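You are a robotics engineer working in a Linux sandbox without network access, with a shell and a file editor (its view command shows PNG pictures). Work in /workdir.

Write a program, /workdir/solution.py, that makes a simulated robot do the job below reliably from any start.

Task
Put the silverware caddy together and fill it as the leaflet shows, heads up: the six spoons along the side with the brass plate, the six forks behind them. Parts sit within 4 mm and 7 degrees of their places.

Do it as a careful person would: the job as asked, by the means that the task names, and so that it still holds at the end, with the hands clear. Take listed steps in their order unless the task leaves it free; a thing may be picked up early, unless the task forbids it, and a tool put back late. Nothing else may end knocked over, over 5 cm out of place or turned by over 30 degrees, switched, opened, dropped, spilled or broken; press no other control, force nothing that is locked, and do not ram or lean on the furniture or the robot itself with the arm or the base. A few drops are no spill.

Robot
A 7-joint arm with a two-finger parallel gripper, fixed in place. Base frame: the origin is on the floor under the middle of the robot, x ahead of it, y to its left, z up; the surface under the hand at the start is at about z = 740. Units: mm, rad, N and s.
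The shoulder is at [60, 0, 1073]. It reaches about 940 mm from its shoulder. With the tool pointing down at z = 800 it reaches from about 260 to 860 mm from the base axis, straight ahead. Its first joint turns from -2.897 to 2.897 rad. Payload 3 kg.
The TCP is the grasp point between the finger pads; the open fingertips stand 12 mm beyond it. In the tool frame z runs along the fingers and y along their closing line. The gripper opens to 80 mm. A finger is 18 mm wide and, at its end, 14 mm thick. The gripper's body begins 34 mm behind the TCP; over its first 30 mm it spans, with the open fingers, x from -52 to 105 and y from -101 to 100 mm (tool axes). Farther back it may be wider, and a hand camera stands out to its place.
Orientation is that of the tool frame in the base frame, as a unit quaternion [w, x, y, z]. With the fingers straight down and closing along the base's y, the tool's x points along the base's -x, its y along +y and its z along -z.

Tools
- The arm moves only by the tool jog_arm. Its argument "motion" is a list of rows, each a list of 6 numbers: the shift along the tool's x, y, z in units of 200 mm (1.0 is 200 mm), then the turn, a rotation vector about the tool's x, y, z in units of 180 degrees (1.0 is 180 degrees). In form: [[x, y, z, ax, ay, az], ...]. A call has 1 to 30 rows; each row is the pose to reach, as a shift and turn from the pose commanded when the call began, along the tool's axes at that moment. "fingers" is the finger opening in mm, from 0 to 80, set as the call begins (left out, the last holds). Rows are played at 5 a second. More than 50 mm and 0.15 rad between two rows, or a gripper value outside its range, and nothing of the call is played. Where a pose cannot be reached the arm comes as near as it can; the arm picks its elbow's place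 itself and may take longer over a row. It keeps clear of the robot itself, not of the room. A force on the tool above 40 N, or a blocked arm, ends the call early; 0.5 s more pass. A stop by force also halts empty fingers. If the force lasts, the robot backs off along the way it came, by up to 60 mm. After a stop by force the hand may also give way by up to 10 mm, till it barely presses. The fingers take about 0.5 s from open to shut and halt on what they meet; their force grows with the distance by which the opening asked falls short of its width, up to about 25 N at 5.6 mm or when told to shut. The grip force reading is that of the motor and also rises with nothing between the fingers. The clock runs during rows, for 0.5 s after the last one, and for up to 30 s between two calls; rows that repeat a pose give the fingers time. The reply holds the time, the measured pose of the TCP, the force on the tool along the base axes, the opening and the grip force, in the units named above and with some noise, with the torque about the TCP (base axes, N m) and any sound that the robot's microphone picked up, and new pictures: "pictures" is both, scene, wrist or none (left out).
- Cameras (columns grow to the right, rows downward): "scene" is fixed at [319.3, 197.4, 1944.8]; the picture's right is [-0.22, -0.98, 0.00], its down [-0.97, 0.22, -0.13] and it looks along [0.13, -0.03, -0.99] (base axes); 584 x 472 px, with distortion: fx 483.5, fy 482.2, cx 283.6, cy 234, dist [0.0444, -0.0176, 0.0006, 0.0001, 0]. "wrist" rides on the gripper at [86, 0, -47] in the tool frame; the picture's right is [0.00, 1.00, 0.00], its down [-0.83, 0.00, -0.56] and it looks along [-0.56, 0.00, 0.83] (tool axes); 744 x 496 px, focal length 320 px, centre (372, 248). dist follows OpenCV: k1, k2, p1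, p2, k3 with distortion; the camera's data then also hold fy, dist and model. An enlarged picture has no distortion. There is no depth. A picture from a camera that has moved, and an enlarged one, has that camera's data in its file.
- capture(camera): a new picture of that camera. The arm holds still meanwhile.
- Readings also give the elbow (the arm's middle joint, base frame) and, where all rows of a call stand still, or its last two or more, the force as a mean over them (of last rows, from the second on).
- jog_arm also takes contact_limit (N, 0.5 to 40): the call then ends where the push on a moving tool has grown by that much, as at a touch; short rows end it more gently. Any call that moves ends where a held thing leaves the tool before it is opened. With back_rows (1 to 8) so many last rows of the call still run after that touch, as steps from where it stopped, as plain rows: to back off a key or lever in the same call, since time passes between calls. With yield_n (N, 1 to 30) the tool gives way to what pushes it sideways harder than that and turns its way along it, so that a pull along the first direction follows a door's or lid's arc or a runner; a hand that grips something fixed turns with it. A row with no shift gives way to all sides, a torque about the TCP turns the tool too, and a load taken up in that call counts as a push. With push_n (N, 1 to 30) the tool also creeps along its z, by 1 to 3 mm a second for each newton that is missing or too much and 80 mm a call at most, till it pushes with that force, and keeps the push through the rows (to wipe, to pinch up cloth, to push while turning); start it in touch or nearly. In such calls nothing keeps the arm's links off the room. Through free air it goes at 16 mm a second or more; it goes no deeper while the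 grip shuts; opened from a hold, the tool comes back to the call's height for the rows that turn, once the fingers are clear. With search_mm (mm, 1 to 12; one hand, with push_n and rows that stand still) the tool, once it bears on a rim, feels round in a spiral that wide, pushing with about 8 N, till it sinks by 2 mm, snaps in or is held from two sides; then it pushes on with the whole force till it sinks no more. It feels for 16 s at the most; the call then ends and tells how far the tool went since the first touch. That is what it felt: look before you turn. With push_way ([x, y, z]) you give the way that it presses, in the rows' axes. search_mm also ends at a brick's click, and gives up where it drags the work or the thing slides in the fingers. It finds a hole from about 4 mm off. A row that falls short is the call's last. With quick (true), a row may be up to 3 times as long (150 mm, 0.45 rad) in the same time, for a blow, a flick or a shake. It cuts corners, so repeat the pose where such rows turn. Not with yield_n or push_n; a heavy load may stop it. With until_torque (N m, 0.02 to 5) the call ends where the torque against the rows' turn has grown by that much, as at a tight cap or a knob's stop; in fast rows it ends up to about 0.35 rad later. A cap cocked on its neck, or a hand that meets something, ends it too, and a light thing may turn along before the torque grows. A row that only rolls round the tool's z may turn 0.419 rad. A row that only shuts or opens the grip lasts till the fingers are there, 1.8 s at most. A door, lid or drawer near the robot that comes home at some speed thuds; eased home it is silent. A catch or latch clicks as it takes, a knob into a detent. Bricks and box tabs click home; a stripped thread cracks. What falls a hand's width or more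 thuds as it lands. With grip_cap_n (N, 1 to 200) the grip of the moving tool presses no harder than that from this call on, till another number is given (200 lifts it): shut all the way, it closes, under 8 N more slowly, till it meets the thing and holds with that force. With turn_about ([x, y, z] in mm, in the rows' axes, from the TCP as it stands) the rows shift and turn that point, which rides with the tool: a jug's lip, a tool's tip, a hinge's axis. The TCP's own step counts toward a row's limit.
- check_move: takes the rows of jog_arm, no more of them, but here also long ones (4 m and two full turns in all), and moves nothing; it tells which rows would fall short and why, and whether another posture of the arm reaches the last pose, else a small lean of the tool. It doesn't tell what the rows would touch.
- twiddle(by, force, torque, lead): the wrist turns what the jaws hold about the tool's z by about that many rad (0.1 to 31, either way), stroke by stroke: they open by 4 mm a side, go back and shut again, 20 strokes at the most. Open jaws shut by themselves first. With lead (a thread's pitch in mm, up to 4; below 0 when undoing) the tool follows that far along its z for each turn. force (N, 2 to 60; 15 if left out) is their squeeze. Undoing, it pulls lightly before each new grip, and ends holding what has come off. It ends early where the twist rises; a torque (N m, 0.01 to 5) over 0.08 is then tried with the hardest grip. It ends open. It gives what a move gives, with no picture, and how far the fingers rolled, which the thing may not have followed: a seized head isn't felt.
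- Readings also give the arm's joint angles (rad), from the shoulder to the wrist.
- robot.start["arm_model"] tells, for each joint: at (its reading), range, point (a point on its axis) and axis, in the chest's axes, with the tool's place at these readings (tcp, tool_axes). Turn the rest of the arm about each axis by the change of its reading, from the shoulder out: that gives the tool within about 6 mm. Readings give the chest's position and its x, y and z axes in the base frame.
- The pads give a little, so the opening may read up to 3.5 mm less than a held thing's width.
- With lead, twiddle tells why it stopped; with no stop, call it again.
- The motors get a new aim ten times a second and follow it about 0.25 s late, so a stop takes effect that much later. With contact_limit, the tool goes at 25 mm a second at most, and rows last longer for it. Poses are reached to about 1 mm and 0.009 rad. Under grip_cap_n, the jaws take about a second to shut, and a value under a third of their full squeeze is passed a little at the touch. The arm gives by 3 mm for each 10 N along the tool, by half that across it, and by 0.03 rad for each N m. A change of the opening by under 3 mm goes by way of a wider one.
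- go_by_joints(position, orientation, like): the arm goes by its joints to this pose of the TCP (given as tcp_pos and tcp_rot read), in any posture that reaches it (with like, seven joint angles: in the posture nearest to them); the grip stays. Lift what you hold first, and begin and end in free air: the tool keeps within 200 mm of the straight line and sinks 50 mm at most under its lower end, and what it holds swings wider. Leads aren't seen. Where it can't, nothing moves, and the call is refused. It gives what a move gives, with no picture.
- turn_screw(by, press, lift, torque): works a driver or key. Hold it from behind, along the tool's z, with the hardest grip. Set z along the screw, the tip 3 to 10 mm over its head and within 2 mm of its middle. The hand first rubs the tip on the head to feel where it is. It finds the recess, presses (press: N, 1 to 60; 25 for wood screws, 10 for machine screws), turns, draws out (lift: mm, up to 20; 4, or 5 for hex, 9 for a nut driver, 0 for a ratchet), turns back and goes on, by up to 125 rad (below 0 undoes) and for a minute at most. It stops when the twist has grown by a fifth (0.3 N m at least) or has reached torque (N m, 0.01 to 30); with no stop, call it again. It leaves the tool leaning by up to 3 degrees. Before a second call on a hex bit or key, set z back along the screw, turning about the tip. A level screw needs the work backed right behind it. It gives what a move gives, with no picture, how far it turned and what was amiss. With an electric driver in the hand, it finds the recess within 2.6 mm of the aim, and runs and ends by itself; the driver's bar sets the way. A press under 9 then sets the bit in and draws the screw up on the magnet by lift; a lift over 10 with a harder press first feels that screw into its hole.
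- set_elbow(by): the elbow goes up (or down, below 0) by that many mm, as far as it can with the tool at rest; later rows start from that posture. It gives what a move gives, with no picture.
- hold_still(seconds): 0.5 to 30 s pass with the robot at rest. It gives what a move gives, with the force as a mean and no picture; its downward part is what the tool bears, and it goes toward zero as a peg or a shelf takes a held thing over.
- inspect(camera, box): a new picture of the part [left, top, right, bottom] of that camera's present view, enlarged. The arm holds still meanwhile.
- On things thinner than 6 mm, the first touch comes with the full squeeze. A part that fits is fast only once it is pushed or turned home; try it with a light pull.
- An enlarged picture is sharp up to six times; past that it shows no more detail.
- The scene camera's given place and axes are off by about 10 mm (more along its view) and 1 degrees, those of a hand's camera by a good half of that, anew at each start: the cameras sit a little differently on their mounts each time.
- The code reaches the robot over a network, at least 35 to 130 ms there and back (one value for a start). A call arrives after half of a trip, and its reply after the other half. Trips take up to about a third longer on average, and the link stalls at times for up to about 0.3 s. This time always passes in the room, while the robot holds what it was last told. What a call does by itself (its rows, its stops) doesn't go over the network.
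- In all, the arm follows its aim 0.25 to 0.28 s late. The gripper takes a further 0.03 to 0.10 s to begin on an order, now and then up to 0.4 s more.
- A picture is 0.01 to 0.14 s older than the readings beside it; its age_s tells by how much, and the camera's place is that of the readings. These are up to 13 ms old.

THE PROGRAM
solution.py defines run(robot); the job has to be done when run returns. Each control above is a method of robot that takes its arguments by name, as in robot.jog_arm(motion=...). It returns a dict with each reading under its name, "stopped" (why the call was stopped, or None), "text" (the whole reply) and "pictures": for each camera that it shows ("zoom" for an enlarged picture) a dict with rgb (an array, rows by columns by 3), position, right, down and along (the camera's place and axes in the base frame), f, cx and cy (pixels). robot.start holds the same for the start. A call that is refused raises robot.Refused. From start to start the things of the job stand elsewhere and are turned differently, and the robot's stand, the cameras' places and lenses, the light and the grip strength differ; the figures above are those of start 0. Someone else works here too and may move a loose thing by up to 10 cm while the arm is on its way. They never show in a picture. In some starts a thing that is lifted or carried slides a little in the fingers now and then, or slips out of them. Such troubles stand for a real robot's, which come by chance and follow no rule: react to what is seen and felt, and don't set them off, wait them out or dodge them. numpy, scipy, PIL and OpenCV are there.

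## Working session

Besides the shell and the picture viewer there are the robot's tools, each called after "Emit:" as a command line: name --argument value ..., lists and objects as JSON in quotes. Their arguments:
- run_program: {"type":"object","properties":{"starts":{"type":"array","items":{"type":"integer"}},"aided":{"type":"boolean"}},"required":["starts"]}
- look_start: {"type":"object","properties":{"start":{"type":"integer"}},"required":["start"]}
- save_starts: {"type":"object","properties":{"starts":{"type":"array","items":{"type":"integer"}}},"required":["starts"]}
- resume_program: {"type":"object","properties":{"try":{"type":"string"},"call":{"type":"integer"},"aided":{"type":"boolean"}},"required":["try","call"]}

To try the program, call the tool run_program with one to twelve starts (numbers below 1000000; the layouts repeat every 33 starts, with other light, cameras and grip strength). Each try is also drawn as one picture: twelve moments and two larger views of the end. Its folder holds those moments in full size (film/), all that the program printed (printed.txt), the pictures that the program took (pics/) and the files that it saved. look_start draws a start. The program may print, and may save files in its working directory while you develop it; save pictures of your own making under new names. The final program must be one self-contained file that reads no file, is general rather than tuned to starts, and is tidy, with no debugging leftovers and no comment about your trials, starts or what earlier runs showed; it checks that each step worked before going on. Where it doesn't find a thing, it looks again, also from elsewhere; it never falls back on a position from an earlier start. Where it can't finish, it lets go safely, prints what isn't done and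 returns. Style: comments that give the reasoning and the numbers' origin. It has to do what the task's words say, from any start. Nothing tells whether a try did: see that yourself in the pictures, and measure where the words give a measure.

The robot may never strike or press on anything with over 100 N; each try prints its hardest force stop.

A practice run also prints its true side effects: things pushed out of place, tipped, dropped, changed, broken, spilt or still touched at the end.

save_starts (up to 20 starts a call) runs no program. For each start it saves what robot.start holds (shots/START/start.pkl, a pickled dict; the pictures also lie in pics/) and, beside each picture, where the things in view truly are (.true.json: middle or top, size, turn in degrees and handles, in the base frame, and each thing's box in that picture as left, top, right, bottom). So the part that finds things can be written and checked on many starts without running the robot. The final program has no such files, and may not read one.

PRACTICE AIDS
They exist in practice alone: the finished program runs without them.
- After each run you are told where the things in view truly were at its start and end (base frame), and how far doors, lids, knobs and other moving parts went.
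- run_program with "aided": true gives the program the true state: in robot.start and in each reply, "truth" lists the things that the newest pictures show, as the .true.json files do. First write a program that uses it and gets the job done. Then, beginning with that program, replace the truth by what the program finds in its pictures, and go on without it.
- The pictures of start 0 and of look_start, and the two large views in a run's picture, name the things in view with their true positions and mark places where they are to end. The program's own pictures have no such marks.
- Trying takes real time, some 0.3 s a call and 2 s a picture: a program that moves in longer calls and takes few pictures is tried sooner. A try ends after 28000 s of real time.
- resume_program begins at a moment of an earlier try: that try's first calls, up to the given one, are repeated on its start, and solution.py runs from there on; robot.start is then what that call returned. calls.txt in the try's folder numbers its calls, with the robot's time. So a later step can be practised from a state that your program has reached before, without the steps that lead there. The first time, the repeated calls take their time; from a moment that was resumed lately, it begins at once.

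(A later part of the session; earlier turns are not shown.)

```bash
cd /workdir; cat src/b_see.py
```

```text
# ---------------------------------------------------------------- seeing

# The hand camera in the tool frame as the robot's data give it. It really sits
# up to a centimetre and a degree from there, which calibrate() measures.
NOMINAL_MOUNT = shift(86, 0, -47) @ turn(y=-34.1) @ turn(z=90)

# Added to colour values before a logarithm, so that the grain of nearly black
# pixels does not pass for colour.
BLACK_LEVEL = 12.0


class View:
    """One picture, with the pose that the tool and the fingers had in it."""

    def __init__(self, picture, tool, opening, mount, table):
        self.rgb = np.asarray(picture["rgb"], np.float32)
        self.size = np.array(self.rgb.shape[1::-1])
        self.focal = picture["f"]
        # The given centre counts from the picture's corner, arrays from the first pixel's middle.
        self.centre = np.array([picture["cx"], picture["cy"]]) - 0.5
        self.tool, self.mount, self.table = tool, mount, table
        side = opening / 2
        self.fingers = [Solid([(x, way * y, z) for x in (-11, 11) for y, z in
                               ((side, 13), (side + 15, 13), (side + 28, -20), (side + 28, -40), (side, -40))],
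                              spacing=50) for way in (-1, 1)]

    @property
    def camera(self):
        return self.tool @ self.mount

    def project(self, points):
        local = carry(inverse(self.camera), points)
        return local[..., :2] / np.maximum(local[..., 2:], 1e-3) * self.focal + self.centre

    def onto(self, pixels, height):
        """The points at that height which these pixels show."""
        flat = (np.asarray(pixels, float) - self.centre) / self.focal
        rays = np.concatenate([flat, np.ones_like(flat[..., :1])], -1) @ self.camera[:3, :3].T
        eye = self.camera[:3, 3]
        return eye + rays * (height - eye[2]) / np.minimum(rays[..., 2:], -1e-3)

    def shows(self, points, others=(), border=3):
        """Which points are in the picture, and behind neither a finger nor one of the others."""
        pixels = self.project(points)
        shown = ((pixels > border) & (pixels < self.size - 1 - border)).all(-1)
        eye = self.camera[:3, 3]
        for pose, solids in [(self.tool, self.fingers)] + [(t.pose, t.shape.solids) for t in others]:
            back = inverse(pose)
            for solid in solids:
                shown[shown] = solid.entry(carry(back, eye), carry(back, points[shown]), 1.5) > 0.97
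        return shown

    def distance(self, thing, others=()):
        """How far off a thing is, as the plain camera would have to be; inf if part of it is hidden."""
        if self.shows(thing.points, others).mean() < 0.9:
            return np.inf
        return norm(thing.middle - self.camera[:3, 3]) * 320 / self.focal

    def colours(self, pixels):
        where = np.moveaxis(pixels[..., ::-1], -1, 0)
        return np.stack([map_coordinates(self.rgb[..., c], where, order=1, mode="nearest")
                         for c in range(3)], -1)

    def tint(self, colour):
        """For each pixel, how much it has of that colour."""
        return np.log(cv2.GaussianBlur(self.rgb, (0, 0), 0.8) + BLACK_LEVEL) @ colour.astype(np.float32)

    def table_tint(self, colour):
        """The tint of the table, which is the bluest large surface in this brown room."""
        coarse = self.rgb[::8, ::8].reshape(-1, 3)
        bright = coarse[coarse[:, 2] >= np.percentile(coarse[:, 2], 80)]
        return np.log(np.median(bright, 0) + BLACK_LEVEL) @ colour


def find_edges(view, pixels, normals, colour, reach):
    """Search along the normals for the step from a colour to its surroundings.

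    Without a colour any step will do. Gives its offset in pixels and its
    contrast, as a logarithmic ratio; 0 where there is no step.
    """
    steps = np.arange(-reach - 2, reach + 2.1, 0.5)
    line = pixels[:, None] + normals[:, None] * steps[:, None]
    along = normals[:, None, ::-1] * [1, -1]
    profile = sum(view.colours(line + k * along) for k in (-1, 0, 1)) / 3
    logs = np.log(profile + BLACK_LEVEL)
    slope = norm(profile[:, 1:-5] + profile[:, 2:-4] - profile[:, 4:-2] - profile[:, 5:-1])
    contrast = logs[:, :-6] - logs[:, 6:]
    likeness = 1.0
    if colour is None:
        contrast = norm(contrast) / np.sqrt(3)
    else:
        contrast = (contrast @ np.atleast_2d(colour).T).max(-1, initial=0)
        # A neighbour's edge may be the stronger one, but it has another hue on its inner side.
        hue = logs[:, :-6] @ WOOD
        likeness = 1 / (1 + ((hue - np.median(hue[:, 0])) / 0.25) ** 2)
    # The contrast helps to choose the edge, but it peaks on the dark side of
    # it; the slope of the plain values places it without that bias.
    chosen = (slope * np.minimum(contrast, 1.0) * likeness).argmax(1)
    near = abs(np.arange(slope.shape[1]) - chosen[:, None]) <= 2
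    best = np.clip((slope * near).argmax(1), 1, slope.shape[1] - 2)
    rows = np.arange(len(pixels))
    before, peak, after = (slope[rows, best + k] for k in (-1, 0, 1))
    between = np.clip((before - after) / np.minimum(before - 2 * peak + after, -1e-6), -1, 1) / 4
    return steps[3:-3][best] + between, contrast[rows, best] * (peak >= np.maximum(before, after))


def contour(view, solid, pose):
    """Points and tangents, in the base frame, of a solid's outline in this view."""
    sight = carry(inverse(pose), view.camera[:3, 3]) - solid.points
    on_outline = (sight * solid.first).sum(1) * (sight * solid.second).sum(1) < 0
    return carry(pose, solid.points[on_outline]), solid.tangents[on_outline] @ pose[:3, :3].T


def edge_normals(view, points, tangents):
    """Pixels of points on an edge, and the edge's normal in the picture there."""
    pixels = view.project(points)
    along = view.project(points + 0.1 * tangents) - pixels
    return pixels, along[:, ::-1] * [1, -1] / np.maximum(norm(along), 1e-9)[:, None]


def measure_edges(view, thing, others, reach, close=False):
    """Compare the edges that a thing should show with the picture.

    For each point of its coloured outline and of its rims: the point, how its
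    pixel moves along the edge's normal per mm, the offset in pixels of the
    edge that was found, and whether one was found at all. From close by, paint
    pales toward its outline but steel is clear, so any step on any lump counts.
    """
    back, eye = inverse(thing.pose), view.camera[:3, 3]
    coloured = [solid for solid in thing.shape.solids if close or solid.colour is not None]
    groups = []
    for solid in coloured:
        points, tangents = contour(view, solid, thing.pose)
        keep = view.shows(points, others)
        for other in thing.shape.solids:
            # A lump of the same colour spoils the outline even from behind.
            if other is not solid:
                entry = other.entry(carry(back, eye), carry(back, points), 0.3 if close else 1.0 if other in coloured else -0.5)
                keep &= entry > (1e9 if other in coloured else 0.97)
        groups.append((points[keep], tangents[keep], solid))
    # Rims repeat, so they may only take part once the outline has the thing nearly in place.
    if len(thing.shape.rims) and reach <= 4 and carry(back, eye)[2] > thing.shape.high[2]:
        points = carry(thing.pose, thing.shape.rims[:, 0])
        keep = view.shows(points, others)
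        groups.append((points[keep], thing.shape.rims[keep, 1] @ thing.pose[:3, :3].T, None))

    found = [(np.zeros((0, 3)), np.zeros((0, 3)), np.zeros(0), np.zeros(0, bool))]
    for points, tangents, solid in groups:
        if not len(points):
            continue
        pixels, normals = edge_normals(view, points, tangents)
        if solid is None:
            offsets, contrast = find_edges(view, pixels, normals, None, min(reach, 2.5))
        else:
            inward = carry(thing.pose, solid.corners.mean(0)) - points
            inward -= tangents * (inward * tangents).sum(1)[:, None]
            normals *= -np.sign(((view.project(points + 0.01 * inward) - pixels) * normals).sum(1))[:, None]
            offsets, contrast = find_edges(view, pixels, normals, None if close else solid.colour, reach)
        rate = np.stack([((view.project(points + 0.01 * axis) - pixels) * normals).sum(1)
                         for axis in np.eye(3)], 1) / 0.01
        # 0.1 is a step of a tenth in brightness or colour, well over the grain.
        found.append((points, rate, offsets, contrast > 0.1))
    return [np.concatenate(column) for column in zip(*found)]


# How far a fit may move a thing: mm along and degrees about the axes of a frame.
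FLAT = (30, 30, 0, 0, 0, 15)
FREE = (15, 15, 15, 8, 8, 8)


def fit(views, thing, freedom=FLAT, frame=None, others=(), reaches=(10, 6, 3, 2), mount_freedom=None, close=False):
    """Move a thing until its edges lie on those in the pictures.

    Gives the share of its visible edges that then match, and their number.
    The thing turns about its middle unless a frame is given. With
    mount_freedom the camera's place on the hand is fitted along with it.
    """
    frame = shift(*thing.middle) if frame is None else frame
    spread = np.concatenate([freedom, np.zeros(6) if mount_freedom is None else mount_freedom]).astype(float)
    free = spread > 0
    moved = np.zeros(12)
    others = [other for other in others if other is not thing and norm(other.middle - thing.middle) < 400]
    for reach in reaches:
        rows, offsets = [], []
        for view in views:
            points, rate, offset, found = measure_edges(view, thing, others, reach, close)
            parts = []
            for sign, axes in ((1, frame), (-1, view.camera)):
                local, push = carry(inverse(axes), points[found]), sign * rate[found] @ axes[:3, :3]
                parts += [push, np.radians(np.cross(local, push))]
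            rows.append(np.hstack(parts)[:, free])
            offsets.append(offset[found])
        rows, offsets = np.vstack(rows), np.concatenate(offsets)
        step = np.zeros(12)
        # Least squares with Cauchy weights that narrow, so that edges of other things drop out.
        for scale in np.geomspace(reach, max(reach / 5, 0.4), 8):
            weight = 1 / (1 + ((offsets - rows @ step[free]) / scale) ** 2)
            normal = rows.T @ (rows * weight[:, None]) + np.diag(spread[free] ** -2)
            step[free] = np.linalg.solve(normal, rows.T @ (offsets * weight) - moved[free] / spread[free] ** 2)
        moved += step
        thing.pose = frame @ twist(step[:6]) @ inverse(frame) @ thing.pose
        for view in views:
            view.mount = view.mount @ twist(step[6:])
    return agreement(views, thing, others, close)


def agreement(views, thing, others=(), close=False):
    """Share of a thing's visible edge points with an edge within 1.5 pixels, and their number."""
    hits = []
    for view in views:
        _, _, offsets, found = measure_edges(view, thing, others, 2.5, close)
        hits.append(found & (abs(offsets) < 1.5))
    hits = np.concatenate(hits)
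    return (hits.mean() if len(hits) else 0.0), len(hits)


def find_bars(view, colour, height, length, width, least):
    """Places and headings of flat bars of a colour, clearest first.

    The picture is laid out on the level of the bars. A bar has to stand out
    from a strip on each of its four sides by the given least contrast, which
    keeps shadows, the floor and the table's edge from passing for one.
    """
    cell = width / 7 if width < 50 else 5.0
    count = int(900 / cell)
    origin = view.onto(view.centre - [0, 70], height)
    axis = (np.arange(count) - count / 2) * cell
    grid = origin + np.stack(np.broadcast_arrays(axis[None], axis[:, None], 0), -1)
    pixels = view.project(grid).astype(np.float32)
    flat = cv2.remap(view.tint(colour), pixels[..., 0], pixels[..., 1], cv2.INTER_LINEAR)
    known = view.shows(grid.reshape(-1, 3)).reshape(count, count).astype(np.float32)
    long, wide, strip = round(length / cell) | 1, round(width / cell) | 1, 3

    def mean(values, weights, size):
        share = cv2.blur(weights, size)
        return np.where(share > 0.3, cv2.blur(values, size) / np.maximum(share, 0.3), np.nan)

    def step(strips, extent, way, axis):
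        inner, outer = (np.roll(strips, way * ((extent + k * strip) // 2), axis) for k in (-1, 1))
        return inner - outer

    best = np.zeros((count, count), np.float32)
    best_heading = np.zeros_like(best)
    for angle in np.arange(0, 180, min(4, 45 * width / length)):
        matrix = cv2.getRotationMatrix2D((count / 2, count / 2), angle, 1)
        layers = [cv2.warpAffine(image, matrix, (count, count)) for image in (flat * known, known)]
        lengthwise, crosswise = mean(*layers, (long, strip)), mean(*layers, (strip, wide))
        sides = np.minimum(*(step(lengthwise, wide, way, 0) for way in (-1, 1)))
        # A tip that is out of sight counts for the least contrast.
        tips = sum(np.nan_to_num(step(crosswise, long, way, 1), nan=least) for way in (-1, 1))
        score = np.nan_to_num((2 * sides + tips) / 4 * (sides > least / 2))
        score = cv2.warpAffine(score, matrix, (count, count), flags=cv2.WARP_INVERSE_MAP | cv2.INTER_LINEAR)
        best_heading[score > best] = angle
        best = np.maximum(best, score)

    bars = []
    while best.max() > least and len(bars) < 14:
        cell_at = np.unravel_index(best.argmax(), best.shape)
        pose = shift(*grid[cell_at]) @ turn(z=best_heading[cell_at])
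        bars.append(pose)
        local = abs(carry(inverse(pose), grid))
        best[(local[..., 0] < length) & (local[..., 1] < width * 0.9)] = 0
    return bars


def best_fit(views, kind, poses, freedom=FLAT, others=(), reaches=(8, 5, 3, 2), enough=0.85):
    """Fit a part from each first guess in turn; the best result and its agreement."""
    best, best_share = None, -1.0
    for pose in poses:
        thing = Thing(kind, pose)
        share, count = fit(views, thing, freedom, others=others, reaches=reaches)
        share *= count >= 25
        if share > best_share:
            best, best_share = thing, share
        if share >= enough:
            break
    return best, best_share


def distinct(scored):
    """From pairs of agreement and thing, the things, best first and none twice."""
    things = []
    for _, thing in sorted(scored, key=lambda pair: -pair[0]):
        if not any(thing.overlaps(other) for other in things):
            things.append(thing)
    return things


def find_long_part(view, kind, others=(), doubt=0):
    """Bases or rails lying at a height known to within the doubt, best match first.

    The long sides of a bar are easy to match, but its short ones are easily
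    taken for a neighbour's. So it is slid along its length until the holes
    match too.
    """
    shape = SHAPES[kind]
    length, width, height = shape.high - shape.low
    colour = shape.solids[0].colour
    found = []
    for bar in find_bars(view, colour, view.table + height, length, width, 0.25)[:3]:
        guesses = []
        for rise in np.arange(-doubt, doubt + 1, 6):
            thing = Thing(kind, bar @ shift(z=rise - shape.high[2]))
            fit([view], thing, (0, 30, 0, 0, 0, 15), thing.pose, others, reaches=(12, 6))
            guesses += [thing.pose @ shift(x) for x in np.arange(-36, 37, 3)]
        guesses.sort(key=lambda pose: -agreement([view], Thing(kind, pose), others)[0])
        freedom = (5, 5, 8, 1, 1, 2) if doubt else FLAT
        thing, share = best_fit([view], kind, guesses[:3], freedom, others, reaches=(4, 3, 2))
        if share > 0.7:
            thing.distance = view.distance(thing, others)
            found.append((share, thing))
            if kind == "base":
                break
    return distinct(found)


def find_ends(view, others=()):
    """Ends that stand in a holder or lie on the table.

    From straight above an end is a thin strip that gives its place only roughly.
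    """
    green = (view.tint(GREEN) > view.table_tint(GREEN) + 0.13).astype(np.uint8)
    green = cv2.morphologyEx(green, cv2.MORPH_OPEN, np.ones((3, 3)))
    for other in others:
        if other.kind == "end":
            green[cv2.dilate(silhouette(view, other.pose), np.ones((7, 7))) > 0] = 0
    # Seen from above, the pegs cut the strip in three.
    count, labels, stats, centres = cv2.connectedComponentsWithStats(
        cv2.morphologyEx(green, cv2.MORPH_CLOSE, np.ones((11, 11))))
    centroid = np.array([0, 0, 36.0])       # of the end's green face
    found = []
    for blob in np.flatnonzero(stats[:, cv2.CC_STAT_AREA] > 300)[1:]:
        mask = labels == blob

        def overlap(pose):
            drawn = silhouette(view, pose) > 0
            return np.count_nonzero(mask & drawn) / np.count_nonzero(mask | drawn)

        standing = shift(*view.onto(centres[blob], view.table + HOLDER_HEIGHT + centroid[2]))
        lying = shift(*view.onto(centres[blob], view.table + 6))
        guesses = ([standing @ turn(z=a) @ shift(*-centroid) for a in range(0, 180, 10)]
                   + [lying @ turn(z=a) @ turn(x=90) @ shift(*-centroid) for a in range(0, 360, 15)])
        guesses.sort(key=overlap, reverse=True)
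        if overlap(guesses[0]) < 0.35:
            continue
        thing, share = best_fit([view], "end", guesses[:5], others=others, reaches=(14, 10, 6, 4, 3, 2), enough=0.8)
        thing.scores = np.array([share, overlap(guesses[0]), overlap(thing.pose)])  #DBG
        if share > 0.7 and overlap(thing.pose) > 0.6:
            thing.distance = view.distance(thing, others)
        else:
            thing.pose = guesses[0]
        found.append((share, thing))
    return distinct(found)


def silhouette(view, pose):
    """The pixels that the green body of an end at this pose covers."""
    drawn = np.zeros(view.rgb.shape[:2], np.uint8)
    for solid in END.solids:
        if solid.colour is not None:
            pixels = np.clip(view.project(carry(pose, solid.corners)), -5000, 5000)
            cv2.fillConvexPoly(drawn, cv2.convexHull(pixels.round().astype(np.int32)), 1)
    return drawn


def lying_pose(point, angle):
    """Cutlery lying hollow side up, with its handle's end at the point and its head toward the angle."""
    return shift(*point) @ turn(z=angle - 90) @ turn(x=-90)


def find_cutlery(view, others=()):
    """Forks and spoons lying on the table."""
    found = []
    for bar in find_bars(view, RED, view.table + HANDLE_RADIUS, HANDLE_LENGTH, 2 * HANDLE_RADIUS, 0.35):
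        way = heading(bar[:3, 0])
        thing = Thing("fork", lying_pose(carry(bar, [-HANDLE_LENGTH / 2, 0, 0]), way))
        share, count = fit([view], thing, frame=shift(*bar[:3, 3]), others=others, reaches=(6, 4, 3, 2))
        if share < 0.7 or count < 60:
            continue
        about = shift(*carry(thing.pose, [0, 0, HANDLE_LENGTH / 2]))
        ways = [Thing("spoon", pose) for pose in (thing.pose, about @ turn(z=180) @ inverse(about) @ thing.pose)]
        steel = [steel_edges(view, way, others) for way in ways]
        thing = ways[int(np.argmax(steel))]
        thing.scores = np.array(steel + [tines(view, thing.pose)])  #DBG
        thing.distance = view.distance(thing, others)
        # From 250 mm, tines give over 0.12 and a bowl's gleam under 0.06; both fade with distance.
        if tines(view, thing.pose) > 18 / min(thing.distance, 450):
            thing.kind = "fork"
        found.append(thing)
    return found


def steel_edges(view, thing, others):
    """How clearly the picture shows the ferrule and the neck of this piece, from 0 to 1."""
    shares = []
    for solid in STEM[1:]:
        points, tangents = contour(view, solid, thing.pose)
        keep = view.shows(points, others) & (abs(tangents @ thing.pose[:3, 2]) > 0.8)
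        if keep.sum() < 4:
            shares.append(0.25)     # between bare table and steel
            continue
        offsets, contrast = find_edges(view, *edge_normals(view, points[keep], tangents[keep]), None, 2.5)
        shares.append(np.mean(np.minimum(contrast / 0.3, 1) * (abs(offsets) < 1.8)))
    return np.mean(shares)


def tines(view, pose):
    """Strength of stripes 6.3 mm apart, as a fork's tines are, across the head of this piece."""
    across, along = np.arange(-11, 11.1, 0.5), np.arange(157, 178, 2)
    grid = np.stack(np.broadcast_arrays(across[None], 0, along[:, None]), -1)
    logs = np.log(view.colours(view.project(carry(pose, grid))).mean(-1) + BLACK_LEVEL)
    window = np.hanning(len(across))
    logs -= (logs @ window / window.sum())[:, None]
    return 2 * np.mean(abs(logs @ (window * np.exp(2j * np.pi * across / 6.3)))) / window.sum()
```

```bash
cd /workdir; cat src/c_arm.py src/d_job.py
```

```text
# ---------------------------------------------------------------- the arm

def tool_pose(point, yaw, lean=0.0):
    """The fingers down at the point, the camera looking toward the yaw.

    With a lean the fingertips point that way too, by so many degrees.
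    """
    return shift(*point) @ turn(z=yaw) @ turn(y=180 - lean)


def yaw_of(pose):
    return heading(pose[:3, 1]) - 90


def is_level(pose):
    """Whether the fingers point more sideways than down."""
    return pose[2, 2] > -0.6


def raised(pose, height):
    return shift(z=height) @ pose


def between(start, goal, stride):
    """Poses along the straight way to the goal, within a row's 50 mm and 0.15 rad."""
    way, spin = goal[:3, 3] - start[:3, 3], rotation_vector(inverse(start) @ goal)
    count = int(max(norm(way) / stride, norm(spin) / min(8.0, stride))) + 1
    return [shift(*way * part) @ start @ turn(*spin * part) for part in np.arange(1, count + 1) / count]


class Arm:
    """Moves the tool to poses in the base frame.

    Rows count from the pose last commanded, which the robot does not report,
    so it is kept here as the aim.
    """

    # From the robot's arm model: the wrist's centre lies 207 mm behind the TCP
    # and 88 mm off the tool's axis, and at most 719 mm from the shoulder.
    WRIST_BEHIND, WRIST_ASIDE, STRETCH = 207.0, 88.0, 719.0
    # The hand's turn from the line out from the shoulder. The last joint allows
    # -119 to 209 degrees, and the elbow swings aside for some 20 more.
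    SWIVEL = (-112.0, 230.0)

    def __init__(self, robot):
        self.robot = robot
        self.reading = robot.start
        self.aim = self.pose
        self.shoulder = np.add(robot.start["chest position"], robot.start["arm_model"]["point"][1])

    @property
    def pose(self):
        w, x, y, z = self.reading["tcp_rot"]
        pose = shift(*self.reading["tcp_pos"])
        pose[:3, :3] = Rotation.from_quat([x, y, z, w]).as_matrix()
        return pose

    @property
    def opening(self):
        return self.reading["width"]

    def bearing(self, point):
        return heading(point - self.shoulder)

    def radius(self, point):
        return norm((point - self.shoulder)[:2])

    def around(self, bearing, radius, height):
        return np.append((self.shoulder + radius * direction(bearing))[:2], height)

    def swivel(self, pose):
        """The hand's turn from the line out from the shoulder, cut where the last joint cannot go."""
        middle = 0 if is_level(pose) else np.mean(self.SWIVEL)
        return wrap(yaw_of(pose) - self.bearing(pose[:3, 3]) - middle) + middle

    def offline(self, pose):
        """How far to the side the axis of a level hand passes the shoulder."""
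        return abs(carry(inverse(pose), self.shoulder)[1])

    def slack(self, pose):
        """How much farther than this pose the arm could stretch."""
        x, y, z = carry(inverse(pose), self.shoulder)
        return self.STRETCH - np.hypot(z + self.WRIST_BEHIND, np.hypot(x, y) - self.WRIST_ASIDE)

    def reaches(self, pose, slack=10.0):
        if is_level(pose):
            # Joint 5 ends 16 degrees short of a half turn, so no posture
            # serves if the hand's axis passes within 110 mm of the shoulder.
            return self.slack(pose) > slack and self.offline(pose) > 200
        # Leaning outward by over 22 degrees, the wrist comes straight unless the arm is stretched out.
        straight = pose[:3, 2] @ direction(self.bearing(pose[:3, 3])) > np.sin(np.radians(22)) and self.slack(pose) > 50
        return (self.slack(pose) > slack and self.radius(pose[:3, 3]) > 240 and not straight
                and self.SWIVEL[0] < self.swivel(pose) < self.SWIVEL[1])

    def sweep(self, start, goal, stride=45.0):
        """Poses round the shoulder to the goal, the hand turning the way its last joint allows."""
        if is_level(start) != is_level(goal):
            # The wrist only comes level while the fingers point across the arm.
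            across = np.clip(self.swivel(start if is_level(start) else goal), -90, 90)
            point = (start[:3, 3] + goal[:3, 3]) / 2
            halfway = tool_pose(point, self.bearing(point) + across, -45)
            return self.arc(start, halfway, stride) + self.arc(halfway, goal, stride)
        return self.arc(start, goal, stride)

    def arc(self, start, goal, stride):
        def polar(pose):
            point = pose[:3, 3]
            return np.array([self.bearing(point), self.radius(point), point[2], self.swivel(pose)])

        first, change = polar(start), polar(goal) - polar(start)
        change[0] = wrap(change[0])
        tilts = [turn(z=-yaw_of(pose)) @ placed_at(pose, np.zeros(3)) for pose in (start, goal)]
        tilting = rotation_vector(inverse(tilts[0]) @ tilts[1])
        length = norm([np.radians(change[0]) * max(first[1], first[1] + change[1]), *change[1:3]])
        count = int(max(length / stride, (abs(change[0] + change[3]) + norm(tilting)) / 8)) + 1
        poses = []
        for part in np.arange(1, count + 1) / count:
            bearing, radius, height, swivel = first + change * part
            poses.append(shift(*self.around(bearing, radius, height)) @ turn(z=bearing + swivel)
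                         @ tilts[0] @ turn(*tilting * part))
        return poses

    def play(self, poses, picture=False, **options):
        """Go through the poses; gives why the robot stopped early, or None."""
        for first in range(0, len(poses), 30):
            chunk = poses[first:first + 30]
            steps = [inverse(self.aim) @ pose for pose in chunk]
            rows = [[*map(float, step[:3, 3] / 200), *map(float, rotation_vector(step) / 180)] for step in steps]
            if picture and first + 30 >= len(poses):
                options["pictures"] = "wrist"
            self.reading = self.robot.jog_arm(motion=rows, **options)
            if self.reading["stopped"]:
                self.aim = self.pose
                return self.reading["stopped"]
            self.aim = chunk[-1]
        return None

    def follow(self, poses, **options):
        """Go through the poses, where nothing should be in the way."""
        stopped = self.play(poses, **options)
        if stopped:
            raise Trouble(f"the move was {stopped.split(';')[0]}")
        miss = inverse(self.aim) @ self.pose
        # The arm lags a fast move by up to 3 mm; much more means that it could not follow.
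        if norm(miss[:3, 3]) > 15 or norm(rotation_vector(miss)) > 4:
            self.aim = self.pose
            raise Trouble("the arm fell short of its aim")
        # A stop leaves the aim known only roughly, and the miss tells by how
        # much. But each move also lands some 0.5 mm off at random, so only
        # half of the miss is believed at a time.
        self.aim = self.aim @ twist(np.append(miss[:3, 3], rotation_vector(miss)) / 2)

    def raise_elbow(self):
        """Bring the elbow back up if it has swung aside; rows leave it wherever it has got to."""
        wrist = carry(self.aim, [0, 0, -self.WRIST_BEHIND])
        if abs((self.reading["elbow"] - self.shoulder) @ direction(self.bearing(wrist) + 90)) > 70:
            self.reading = self.robot.set_elbow(by=200.0)

    def move(self, goal, stride=40.0, **options):
        self.follow(between(self.aim, goal, stride), **options)

    def touch(self, goal, force=3.0, stride=2.0):
        """Creep toward the goal; gives whether something was met on the way.

        A stop takes effect 0.25 s late and the arm yields 0.3 mm to the
        newton, so 2 mm a row adds some 8 N to the force asked for.
        """
        stopped = self.play(between(self.aim, goal, stride), contact_limit=force)
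        if stopped and "left the tool" in stopped:
            raise Trouble("the part slipped out of the fingers")
        return bool(stopped)

    def feel_for_hole(self):
        """Let the robot press the held part on a rim and feel round until it sinks."""
        self.play([self.aim] * 5, push_n=8.0, search_mm=4.0, push_way=[float(part) for part in -self.aim[2, :3]])
        self.aim = self.pose

    def settle(self, goal, tolerance=0.5, point=(0, 0, 0)):
        """Go to the goal over again until a point that rides on the tool is where the goal has it."""
        for _ in range(5):
            self.move(goal, stride=8.0)
            miss = carry(goal, point) - carry(self.pose, point)
            if norm(miss[:2]) < tolerance and abs(miss[2]) < 2 * tolerance:
                break

    def fingers(self, opening, force=200.0):
        """Open or shut the fingers and wait for them; gives the opening then read."""
        # A light grip takes over a second to shut.
        self.follow([self.aim] * (10 if force < 10 else 3), fingers=float(opening), grip_cap_n=force)
        return self.opening


# ---------------------------------------------------------------- knowing where things are

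FIRST_TABLE_HEIGHT = 740.0      # as the robot's data give it; felt exactly later


class Bench:
    """The arm, its camera, and what is known of the things on the table."""

    def __init__(self, robot):
        self.arm = Arm(robot)
        self.mount = NOMINAL_MOUNT
        self.table = FIRST_TABLE_HEIGHT
        self.base = None
        self.loose = []         # things lying about
        self.holders = []
        self.vacated = []       # poses of a lying piece on table that has been cleared
        self.staged = None      # a piece that stands in the caddy on its way to its place
        self.fitted = []        # the places of the caddy that have their part
        self.held = None        # the part in the hand, with its pose in the tool frame

    # ------------------------------------------------------------ things

    def caddy(self):
        """The base and what has been put on it."""
        if self.base is None:
            return []
        seats = [(place[0], seat_of(place)) for place in self.fitted] + [self.staged] * bool(self.staged)
        return [self.base] + [Thing(kind, self.base.pose @ seat) for kind, seat in seats]

    def things(self):
        return self.caddy() + self.loose + self.holders

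    def load(self):
        """The held part in the base frame, as a list of one or none."""
        return [Thing(self.held.kind, self.arm.pose @ self.held.pose)] if self.held else []

    def obstacles(self, but=None):
        return np.vstack([np.zeros((0, 3))] + [thing.points for thing in self.things() if thing is not but])

    # ------------------------------------------------------------ travelling

    def travel(self, goal, opening=None, **options):
        """Go up, across and down to the goal, no higher than it takes to pass 20 mm clear of everything."""
        arm = self.arm
        boxes = hand_boxes(arm.opening if opening is None else opening)
        if self.held:
            lumps = [carry(self.held.pose, solid.corners) for solid in self.held.shape.solids]
            boxes = np.concatenate([boxes, [(lump.min(0), lump.max(0)) for lump in lumps]])
        points = self.obstacles()
        start = arm.aim
        for height in np.arange(0, 300, 15) + max(start[2, 3], goal[2, 3]):
            first, last = (self.within_reach(raised(pose, height - pose[2, 3])) for pose in (start, goal))
            if min(gap(boxes, pose, points) for pose in [first] + arm.sweep(first, last, 20.0)) > 20:
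                break
        else:
            raise Trouble("there is no clear way for the hand")
        # The arm cuts corners unless a row is repeated there.
        poses = between(start, first, 40) + [first] if height > start[2, 3] + 1 else []
        poses += arm.sweep(first, last)
        if norm(last[:3, 3] - goal[:3, 3]) > 1:
            poses += [last] + between(last, goal, 40)
        if opening is not None:
            options.update(fingers=float(opening), grip_cap_n=200.0)
        arm.follow(poses + [goal] * 2, **options)

    def within_reach(self, pose):
        """The pose, drawn toward the shoulder as far as the arm's length demands."""
        inward = shift(*-4 * direction(self.arm.bearing(pose[:3, 3])))
        while self.arm.slack(pose) < 4 and self.arm.radius(pose[:3, 3]) > 300:
            pose = inward @ pose
        return pose

    # ------------------------------------------------------------ looking

    def view(self, picture):
        return View(picture, self.arm.pose, self.arm.opening, self.mount, self.table)

    def look(self):
        self.arm.follow([self.arm.aim], picture=True)
        return self.view(self.arm.reading["pictures"]["wrist"])

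    def look_at(self, point, height=240.0, yaw=None, slant=14.0, lean=-8.0):
        """A picture of the point from that height over it, the line of sight so far off the vertical.

        The fingers hide what lies more than 49 degrees off the tool's axis
        and the picture ends at -4, so slant less lean should be near 22.
        """
        yaw = self.arm.bearing(point) if yaw is None else yaw
        eye = point + height * (UP - np.tan(np.radians(slant)) * direction(yaw))
        pose = self.within_reach(tool_pose(eye, yaw, lean) @ shift(*-self.mount[:3, 3]))
        close = 260 - self.arm.radius(pose[:3, 3])
        pose = shift(*max(close, 0) * direction(self.arm.bearing(point))) @ pose
        pose = raised(pose, self.headroom(pose))
        self.travel(self.within_reach(pose), opening=None if self.held else 80, picture=True)
        return self.view(self.arm.reading["pictures"]["wrist"])

    def headroom(self, pose):
        """How far the open hand has to be raised from this pose to be well clear."""
        boxes, points = hand_boxes(80), self.obstacles()
        return next((rise for rise in range(0, 200, 10) if gap(boxes, raised(pose, rise), points) > 25), 200)

    def zoom(self, points, margin=25):
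        """An enlarged picture of these points, from where the hand is."""
        self.arm.follow([self.arm.aim])
        plain = self.view(self.arm.robot.start["pictures"]["wrist"])
        pixels = np.clip(plain.project(points), 0, plain.size)
        # The box has the picture's proportions, and past six times it shows no more.
        size = plain.size * np.clip(((np.ptp(pixels, axis=0) + 2 * margin) / plain.size).max(), 1 / 6, 1)
        corner = np.clip((pixels.min(0) + pixels.max(0) - size) / 2, 0, plain.size - size)
        box = [int(round(value)) for value in (*corner, *(corner + size))]
        return self.view(self.arm.robot.inspect(camera="wrist", box=box)["pictures"]["zoom"])

    def take_in(self, view):
        """Bring the loose things up to date from a picture; gives those that it shows whole."""
        caddy = self.caddy()
        ends = find_ends(view, caddy) if self.missing("end") else []
        tall = caddy + ends
        rails = find_long_part(view, "rail", tall) if self.missing("rail") else []
        found = [thing for thing in ends + rails + find_cutlery(view, tall)
                 if not any(thing.overlaps(part) for part in caddy[1:])]
        kept = []
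        for old in self.loose:
            twins = [new for new in found if new.overlaps(old)]
            others = [thing for thing in tall if not thing.overlaps(old)]
            in_sight = view.distance(old, others) < np.inf
            gone = in_sight and agreement([view], old, others)[0] < 0.4
            # A measure from nearer stands for as long as it matches the picture.
            if not gone and all(new.distance > 1.3 * old.distance for new in twins):
                found = [new for new in found if new not in twins]
                kept.append(old)
        self.loose = kept + found
        return [thing for thing in found if thing.distance < np.inf]

    def missing(self, kind):
        """How many parts of a kind the caddy still lacks."""
        return sum(place[0] == kind and place not in self.fitted for place in PLACES)

    def find_again(self, thing):
        """Measure a loose thing afresh; it may have been moved by up to 10 cm."""
        def alike(other):
            return other.kind == thing.kind or {other.kind, thing.kind} == set(CUTLERY)

        for farther in (0, 0, 100, 0):
            point, yaw = thing.middle, self.arm.bearing(thing.middle)
            thing.distance = np.inf
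            if thing.kind == "end" and thing.pose[2, 2] > 0.5:
                # A standing end is seen best from its flat side.
                yaw += wrap(heading(thing.pose[:3, 1]) - yaw, 180)
                view = self.look_at(point, 200.0 + farther, yaw, 36, 12)
            else:
                view = self.look_at(point, (340.0 if thing.kind == "rail" else 230.0) + farther, yaw, 20, -3)
            whole = self.take_in(view)
            near = [other for other in self.loose if alike(other) and norm(other.middle - point) < 130]
            if near:
                thing = min(near, key=lambda other: norm(other.middle - point))
                if thing in whole and norm(thing.middle - point) < 40:
                    return thing
        self.loose = [other for other in self.loose if other is not thing]
        raise Trouble(f"the {thing.kind} is not where it was")

    def search(self, kind):
        """The loose things of a kind, after looking over the table for as many as are needed to go on."""
        def known():
            return [thing for thing in self.loose if thing.kind == kind]

        bearing, radius = self.arm.bearing(self.base.middle), self.arm.radius(self.base.middle)
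        spots = [self.arm.around(bearing + turned, radius + farther, self.table) for turned, farther in
                 ((0, -140), (30, -40), (-30, -40), (48, 60), (-48, 60), (15, 80), (-15, 80), (35, -200), (-35, -200))]
        while spots and not known():
            self.take_in(self.look_at(spots.pop(0), 340.0))
        if not known() and kind in CUTLERY:
            for piece in [thing for thing in self.loose if thing.kind in CUTLERY and thing.distance > 300]:
                self.take_in(self.look_at(piece.middle, 200.0))
        if not known():
            raise Trouble(f"no loose {kind} is to be seen")
        return known()

    # ------------------------------------------------------------ the base and the camera

    def find_base(self):
        """Sweep the camera round from where the hand starts until the whole base is in a picture."""
        start = self.arm.bearing(self.arm.pose[:3, 3])
        for radius in (600, 480, 720):
            for turned in (0, 30, -30, 60, -60):
                view = self.look_at(self.arm.around(start + turned, radius, self.table), 390.0, slant=16)
                for base in find_long_part(view, "base", doubt=12):
                    if view.shows(base.points).mean() > 0.9 and agreement([view], base)[0] > 0.8:
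                        point = np.append(base.pose[:2, 3], self.table + BASE_HEIGHT)
                        return Thing("base", shift(*point) @ turn(z=heading(base.pose[:3, 0])))
        raise Trouble("the base is not to be seen")

    def calibrate(self):
        """Find the base, its brass side, the table's height and the camera's true place on the hand."""
        self.base = self.find_base()
        point = self.base.pose[:3, 3]
        yaw = self.arm.bearing(point) + wrap(heading(self.base.pose[:3, 1]) - self.arm.bearing(point), 180)
        # Turning, leaning and shifting the hand aside between the pictures
        # sets an error of the camera's place apart from one of the base's.
        left, right = np.clip([yaw + 75, yaw - 75], *self.arm.bearing(point) + np.array([-100, 100]))
        sights = [(-130, 270, left, 22, 0), (0, 260, yaw, 10, -14), (130, 270, right, 22, 0),
                  (-110, 250, yaw, 20, -4), (90, 230, yaw, 40, 12)]
        views = [self.look_at(point + aside * direction(way + 90), height, way, slant, lean)
                 for aside, height, way, slant, lean in sights]
        bases = find_long_part(views[1], "base", doubt=18)
        if not bases:
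            raise Trouble("the base is not where it was")
        point = np.append(bases[0].pose[:2, 3], point[2])
        base = Thing("base", shift(*point) @ turn(z=heading(bases[0].pose[:3, 0])))
        views[1].mount = inverse(views[1].tool) @ base.pose @ inverse(bases[0].pose) @ views[1].camera
        for view in views:
            view.mount = views[1].mount
        share, _ = fit(views, base, (20, 20, 0, 0, 0, 3), reaches=(14, 10, 8, 6, 4, 3, 2, 2),
                       mount_freedom=(10, 10, 10, 1, 1, 1))
        least = min(agreement([view], base)[0] for view in views)
        print("calib", round(share, 2), round(least, 2), base.pose[:3, 3], heading(base.pose[:3, 0]))  #DBG
        if share < 0.75 or least < 0.55:
            raise Trouble("the pictures of the base do not agree")
        self.base, self.mount = base, views[0].mount
        self.turn_to_brass(views[-1])
        self.feel_table()

    def turn_to_brass(self, view):
        """Turn the base's frame so that the brass plate is on its side of -y."""
        def brass(view):
            facing = self.base.pose @ turn(z=180 * (carry(inverse(self.base.pose), view.camera[:3, 3])[1] > 0))
            yellow = [np.median(np.log(view.colours(view.project(carry(facing, [
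                (side * x, -62, z) for x in stretch for side in (-1, 1) for z in (-16, -13, -10)]))) + BLACK_LEVEL) @ WOOD)
                for stretch in (range(4, 44, 4), range(64, 104, 4))]
            print("brass", yellow)  #DBG
            # The plate is 100 mm long; the slate beside it gives the colour to compare with.
            return facing if yellow[0] - yellow[1] > 0.25 else None

        point, yaw = self.base.pose[:3, 3], yaw_of(view.tool)
        pose = brass(view)
        for turned in (180, 0, 180):
            if pose is None:
                swivel = np.clip(wrap(yaw + turned - self.arm.bearing(point) - 45) + 45, -95, 185)
                pose = brass(self.look_at(point, 190.0, self.arm.bearing(point) + swivel, 38, 0))
        if pose is None:
            raise Trouble("the brass plate is not to be seen")
        self.base.pose = pose

    def feel_table(self):
        """Touch the middle of the base; pictures alone give heights only to a few mm."""
        above = tool_pose(self.base.pose[:3, 3] + (FINGERTIP + 12) * UP, self.arm.bearing(self.base.middle))
        self.travel(raised(above, 20), opening=0)
        self.arm.move(above)
        if not self.arm.touch(raised(above, -24)):
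            raise Trouble("the base was not felt where it was seen")
        error = self.arm.pose[2, 3] - FINGERTIP - self.base.pose[2, 3]
        print("table", error)  #DBG
        self.arm.move(raised(above, 30))
        self.table += error
        self.base.pose = raised(self.base.pose, error)
        self.mount = shift(z=-error) @ self.mount

    def track_base(self, view):
        """Check the base's place in this picture, and follow it if it has been nudged."""
        base, others = Thing("base", self.base.pose), self.caddy()[1:] + self.load() + self.loose
        before, _ = agreement([view], base, others)
        share, count = fit([view], base, others=others, reaches=(6, 4, 3, 2))
        print("track", round(before, 2), round(share, 2), count, base.pose[:3, 3] - self.base.pose[:3, 3], wrap(heading(base.pose[:3, 0]) - heading(self.base.pose[:3, 0])))  #DBG
        # One picture measures less well than the calibration did, so it counts only if it clearly differs.
        if share > max(before + 0.25, 0.7):
            self.base = base
```

```bash
cd /workdir; cat src/e_hands.py src/f_job.py
```

```text
# ---------------------------------------------------------------- handling

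def low_grip(x, yaw, lean=0.0):
    """The tool's pose for a part lying along x on a table at z = 0.

    With their lowest corner 1.5 mm over the table, the fingers still have half their pads on the part.
    """
    angle = np.radians(lean)
    return tool_pose([x, 0, 1.5 + FINGERTIP * np.cos(angle) + 9 * abs(np.sin(angle))], yaw, lean)


class Hands(Bench):
    """Taking, carrying and letting go, the same for every kind of part."""

    def __init__(self, robot):
        super().__init__(robot)
        self.way_back = []      # poses of the tool that return the held part to where it was

    def room(self, poses, opening, but=None):
        """The hand's least distance from other things at these poses; -inf if one is out of reach."""
        if not all(self.arm.reaches(pose) for pose in poses):
            return -np.inf
        boxes, points = hand_boxes(opening), self.obstacles(but)
        return min(gap(boxes, pose, points) for pose in poses)

    def grasp(self, thing, grip, opening, width, force=200.0):
        """Take a thing of that width; the grip is the tool's pose in the thing's frame."""
        arm = self.arm
        goal = thing.pose @ grip
        over = thing.points[:, 2].max() + FINGERTIP + 6 - goal[2, 3]
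        self.travel(raised(goal, over + 20), opening, picture=True)
        seen = Thing(thing.kind, thing.pose)  #DBG
        print("last look", thing.kind, fit([self.view(arm.reading["pictures"]["wrist"])], seen, (3, 3, 0, 0, 0, 1), others=self.caddy()[:-1 if self.staged else None], reaches=(8, 5, 3, 2)), seen.middle - thing.middle)  #DBG
        arm.settle(raised(goal, over), 0.7)
        if arm.touch(goal, stride=3.0) and arm.pose[2, 3] > goal[2, 3] + 2:
            raise Trouble(f"the fingers met something on their way round the {thing.kind}")
        read = arm.fingers(0, force)
        print("grasp", thing.kind, read, carry(inverse(arm.pose), goal[:3, 3]))  #DBG
        # The pads give, so the opening reads up to 3.5 mm too little.
        if not width - 4.5 < read < width + 2.5:
            raise Trouble(f"the fingers shut to {read:.0f} mm, not on a {thing.kind}")
        # The pads centre the thing and turn it square to them.
        x, _, z = carry(inverse(arm.pose), goal[:3, 3])
        self.held = Thing(thing.kind, shift(x, 0, z) @ inverse(grip))
        self.way_back = [arm.pose]
        if thing.kind == "rail" or thing.kind in CUTLERY and abs(thing.pose[2, 2]) < 0.5:
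            self.vacated.append(thing)
        self.loose = [other for other in self.loose if other is not thing]

    def release(self, back=30.0, wider=8.0):
        """Open the fingers a little and draw them back."""
        self.held = None
        self.arm.fingers(min(self.arm.opening + wider, 80))
        self.arm.move(self.within_reach(self.arm.aim @ shift(z=-back)), stride=15.0)

    def set_down(self, path):
        """Lower the held part onto the table at the first pose, go on through the others and let go."""
        self.travel(raised(path[0], 30))
        self.arm.touch(raised(path[0], -0.5), stride=3.0)
        if len(path) > 1:
            self.arm.follow(between(self.arm.aim, path[0], 5.0) + path[1:])
        thing = Thing(self.held.kind, self.arm.pose @ self.held.pose)
        self.loose.append(thing)
        self.release()
        return thing

    def measure_held(self, view):
        """Correct where the held part sits in the hand; it can slide and swing between the pads."""
        for reaches in ((4, 3, 2), (10, 6, 4, 3, 2), (20, 14, 10, 6, 4, 3, 2)):
            thing, = self.load()
            share, count = fit([view], thing, (3, 0.5, 3, 0.5, 5, 0.3), view.tool, reaches=reaches)
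            if share > 0.75:
                break
        change = inverse(view.tool) @ thing.pose @ inverse(self.held.pose)
        print("held", share, count, change[:3, 3], rotation_vector(change), carry(change, self.held.pose[:3, 3]) - self.held.pose[:3, 3])  #DBG
        if thing.kind in CUTLERY and (share < 0.6 or not is_level(view.tool)): return  #DBG
        if share < 0.6:
            raise Trouble(f"the {thing.kind} is not in the hand as it was taken")
        if thing.kind not in CUTLERY:
            # Flat pads on flat faces leave no other freedom, and the grip
            # itself is better known than this measure's 3 mm or 2 degrees.
            motion = np.append(change[:3, 3], rotation_vector(change)) * [1, 0, 1, 0, 1, 0]
            change = twist(motion * (abs(motion) > [3.5, 0, 3.5, 0, 2, 0]).any())
        self.held.pose = change @ self.held.pose

    def bring_over(self, seat, height):
        """Carry the held part over its seat on the base; gives the tool's pose with the part seated."""
        def seated():
            return self.base.pose @ seat @ inverse(self.held.pose)

        # Right over a hole, the handle's end could not be told from the hole's rim.
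        aside = -70 * seated()[:3, 2] * [1, 1, 0] * is_level(seated())
        self.travel(shift(*aside) @ raised(seated(), height), picture=True)
        view = self.view(self.arm.reading["pictures"]["wrist"])
        self.measure_held(view)
        self.track_base(view)
        if aside.any():
            self.arm.move(raised(seated(), height), stride=20.0)
        return seated()

    def press_home(self, goal, depth, short=-5.0):
        """Lower the held part by the depth of its joint, less so many mm, feeling for the way in if it lands on a rim."""
        def left():
            return arm.pose[2, 3] - goal[2, 3]

        arm = self.arm
        enough = max(short, 0) + 2.5
        arm.settle(raised(goal, depth + 4), 0.6, self.held.pose[:3, 3])
        # 7 N slides a part down a chamfer and does not yet drag the base.
        arm.touch(raised(goal, short), 7.0, 2.0 if depth < 20 else 3.0)
        print("stop", self.held.kind, short, arm.pose[:3, 3] - goal[:3, 3], arm.reading["torque"])  #DBG
        if left() > enough and not (short > 0 and left() < 7):
            arm.feel_for_hole()
            print("search", arm.pose[:3, 3] - goal[:3, 3])  #DBG
        if left() > enough and not (short > 0 and left() < 7):
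            raise Trouble(f"the {self.held.kind} stops {left():.0f} mm short of its seat")

    def recover(self):
        """After any trouble, get back to an empty hand in free air."""
        arm = self.arm
        if self.held and arm.opening < 1.2:
            # It has fallen; somewhere under the hand is the place to look first.
            kind, point = self.held.kind, np.append(arm.pose[:2, 3], self.table)
            self.held = None
            self.loose.append(Thing(kind, shift(*point) @ (LYING if kind in CUTLERY else np.eye(4))))
        if self.held:
            try:
                arm.move(self.within_reach(raised(arm.aim, 25)), stride=8.0)
                self.set_down(self.way_back)
            except Trouble:
                if arm.opening < 1.2:
                    return self.recover()
                raise
        else:
            self.release(40)


# ---------------------------------------------------------------- the job

SOCKET_TO_RAIL = SOCKET_DEPTH + SHOULDER_HEIGHT + RAIL_THICKNESS

# A head is taken by its flat faces this far from the handle's end, which keeps
# the gripper's body 5 mm over the tips of the others. There the faces lean
# toward the hollow side by so many degrees, and the fingers read that opening.
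HEAD_HEIGHT = {"fork": 167.0, "spoon": 165.0}
HEAD_SLOPE = {"fork": 11.3, "spoon": 4.4}
HEAD_THICKNESS = {"fork": 5.5, "spoon": 8.0}


def head_grips(kind):
    """The tool's two poses on the head of a standing piece, in the piece's frame."""
    return [shift(z=HEAD_HEIGHT[kind]) @ turn(x=HEAD_SLOPE[kind]) @ tool_pose([0, 0, 0], yaw) for yaw in (0, 180)]


def handle_grip(along, yaw=180, lean=0.0):
    """The tool's pose on the handle of a lying piece, in the piece's frame; at 180 the camera is over the head."""
    return inverse(LYING) @ low_grip(along, yaw, lean)


class Job(Hands):
    """The steps of the leaflet."""

    def fetch(self, place, awkward=lambda thing: False):
        """Choose a loose part for the place, the handiest and nearest, and measure it afresh."""
        kind, point = place[0], carry(self.base.pose, seat_of(place)[:3, 3])
        while True:
            things = self.search(kind)
            thing = self.find_again(min(things, key=lambda thing: (awkward(thing), norm(thing.middle - point))))
            # From afar a fork may have passed for a spoon.
            if thing.kind == kind:
                return thing

    def choose(self, thing, place, grips, opening, penalty=lambda grip: 0.0):
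        """The grip, and the way round in its seat, that leave the hand the most room at both ends of the trip."""
        def merit(option):
            grip, seat = option
            poses = [thing.pose @ grip, self.base.pose @ seat @ grip]
            room = self.room(poses + [raised(pose, 50) for pose in poses], opening, thing)
            # More than 5 mm of room is no better; then the hand should turn little.
            return min(room, 5) - penalty(grip) - sum(abs(self.arm.swivel(pose) - 20) for pose in poses) / 500

        best = max(itertools.product(grips, [seat_of(place) @ turn(z=way) for way in (0, 180)]), key=merit)
        print("choose", merit(best), best[0][:3, 3], self.arm.swivel(thing.pose @ best[0]), self.arm.swivel(self.base.pose @ best[1] @ best[0]))  #DBG
        if merit(best) < -3:
            raise Trouble(f"there is no room for the hand at the {thing.kind}")
        return best

    def fit_end(self, place):
        end = self.fetch(place)
        # 90 mm up the tree, its tip stays 5 mm short of the gripper's body.
        grip, seat = self.choose(end, place, [tool_pose([0, 0, 90], yaw) for yaw in (0, 180)], 40)
        self.grasp(end, grip, 40, 12)
        self.holders.append(Thing("holder", end.pose))
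        self.arm.move(raised(self.arm.aim, TENON + 12), stride=6.0)
        self.press_home(self.bring_over(seat, TENON + 25), TENON)
        self.release(50)
        self.confirm(place)

    def fit_rail(self, place):
        rail = self.fetch(place)
        # Off the middle the hand keeps clear of the ends, but the rail's weight then twists at the grip.
        grips = [low_grip(x, yaw) for x in range(-99, 100, 11) for yaw in (0, 180)]
        grip, seat = self.choose(rail, place, grips, 42, lambda grip: abs(grip[0, 3]) / 50)
        self.grasp(rail, grip, 42, 30)
        self.arm.move(raised(self.arm.aim, 30), stride=10.0)
        depth = PEG_TOP - SHOULDER_HEIGHT
        self.press_home(self.bring_over(seat, depth + 20), depth)
        self.release(50)
        self.confirm(place)

    def confirm(self, place):
        """See that a part is in its place."""
        thing = Thing(place[0], self.base.pose @ seat_of(place))
        view = self.look_at(thing.middle, 260.0, None, 28, 0)
        before = thing.pose  #DBG
        share, count = fit([view], thing, (1, 1, 0, 0, 0, 0.3), others=self.caddy(), reaches=(3, 2))
        print("confirm", place, share, count, (thing.pose - before)[:3, 3])  #DBG
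        self.fitted.append(place)

    # ------------------------------------------------------------ cutlery

    def staging(self, kind, hole, grip):
        """How well a level hand can stand a piece in this hole, and the piece's pose on the base for that.

        The hand comes from the piece's hollow side, so turning the piece in
        its hole chooses the hand's direction.
        """
        def merit(seat):
            goal = self.base.pose @ seat @ grip
            room = self.room([raised(goal, height) for height in (10, 50, SOCKET_TO_RAIL + 15)], 24)
            return min(room, 8) + min(self.arm.offline(goal), 350) / 50

        seat = max((seat_of((kind, *hole[1:])) @ turn(z=angle) for angle in range(0, 360, 8)), key=merit)
        return merit(seat), seat

    def lifting_grip(self, piece, but=None):
        """The grip with which a lying piece can be stood up, or None if it lies out of reach for that.

        The fingers have to stay above the rail, so they go on the top of the
        handle; and the camera has to end up on top, so it is over the head.
        """
        for along, lean in ((90, 10), (90, 0), (85, 0)):
            pose = piece.pose @ handle_grip(along, lean=lean)
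            if self.room([pose, raised(pose, 40)], 24, but or piece) > 1:
                return handle_grip(along, lean=lean)
        return None

    def bring_near(self, piece):
        """Lay a piece down on a place that has been cleared, where the hand can take it up properly.

        Leaning, and nearer to the handle's end, the hand reaches farther.
        The camera would touch the table at a lean of 22 degrees.
        """
        def ease(grip, pose):
            return min(self.room([pose @ grip, raised(pose @ grip, 40)], 24, piece), 2.5)

        options = itertools.product((80, 50, 20), (0, 180), (0, 10, 20, -15, -30))
        grips = sorted(((2 * ease(handle_grip(*option), piece.pose) - abs(option[2]) / 30 + option[0] / 60, option)
                        for option in options), reverse=True)
        spots = []
        for old in self.vacated:
            along = heading(old.pose[:3, 0 if old.kind == "rail" else 2])
            for way in (along, along + 180):
                end = np.append(old.middle[:2], self.table + HANDLE_RADIUS) - 95 * direction(way)
                spots.append(Thing(piece.kind, lying_pose(end, way)))
        spots.sort(key=lambda spot: norm(spot.middle - piece.middle) + angle_between(spot.pose[:3, 2], piece.pose[:3, 2]))
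        outline, points = np.array([[piece.shape.low, piece.shape.high]]), self.obstacles(piece)
        spots = [spot for spot in spots if gap(outline, spot.pose, points) > 10 and self.lifting_grip(spot, piece) is not None]
        for (_, option), spot in itertools.product(grips, spots):
            grip = handle_grip(*option)
            if ease(grip, piece.pose) > 0 and ease(grip, spot.pose) > 2:
                print("bring near", piece.middle, "to", spot.middle, option)  #DBG
                self.grasp(piece, grip, 24, 2 * HANDLE_RADIUS)
                self.arm.move(raised(self.arm.aim, 25), stride=10.0)
                return self.find_again(self.set_down([spot.pose @ inverse(self.held.pose)]))
        raise Trouble(f"the {piece.kind} cannot be brought within reach")

    def stand_up(self, place, hole):
        """Take a lying piece by its handle and stand it in the hole."""
        kind = place[0]
        piece = self.fetch(place, lambda thing: self.lifting_grip(thing) is None)
        if self.lifting_grip(piece) is None:
            piece = self.bring_near(piece)
        grip = self.lifting_grip(piece)
        if grip is None:
            raise Trouble(f"there is no room for the hand at the {kind}")
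        merit, seat = self.staging(kind, hole, grip)
        print("stand", kind, piece.middle, grip[:3, 3], merit, heading(seat[:3, 0]))  #DBG
        self.arm.raise_elbow()
        self.grasp(piece, grip, 24, 2 * HANDLE_RADIUS)
        self.arm.move(raised(self.arm.aim, 25), stride=10.0)
        goal = self.bring_over(seat, SOCKET_TO_RAIL + 15)
        # The fingers stop 5 mm over the rail, with the handle's end well inside its socket.
        self.press_home(goal, SOCKET_TO_RAIL, max(93 - carry(inverse(self.held.pose), [0, 0, 6])[2], 1))
        self.release(40)
        self.staged = kind, seat

    def move_over(self, place):
        """Take the piece that was stood up by its head, and set it in its place facing the brass."""
        arm, piece, seat = self.arm, self.caddy()[-1], seat_of(place)

        def merit(grip):
            poses = [piece.pose @ grip, self.base.pose @ seat @ grip]
            return min(min(arm.swivel(pose) - arm.SWIVEL[0], arm.SWIVEL[1] - arm.swivel(pose)) for pose in poses)

        grip = max(head_grips(piece.kind), key=merit)
        self.grasp(piece, grip, 34, HEAD_THICKNESS[piece.kind])
        print("pinch", merit(grip), arm.reading["contact_force"], arm.reading["torque"], np.degrees(arm.reading["joint angles"]).round())  #DBG
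        self.staged = None
        arm.move(raised(arm.aim, SOCKET_TO_RAIL + 15), stride=8.0)
        self.press_home(self.bring_over(seat, SOCKET_TO_RAIL + 15), SOCKET_TO_RAIL, 1)
        self.release(45, 14)
        self.fitted.append(place)
```

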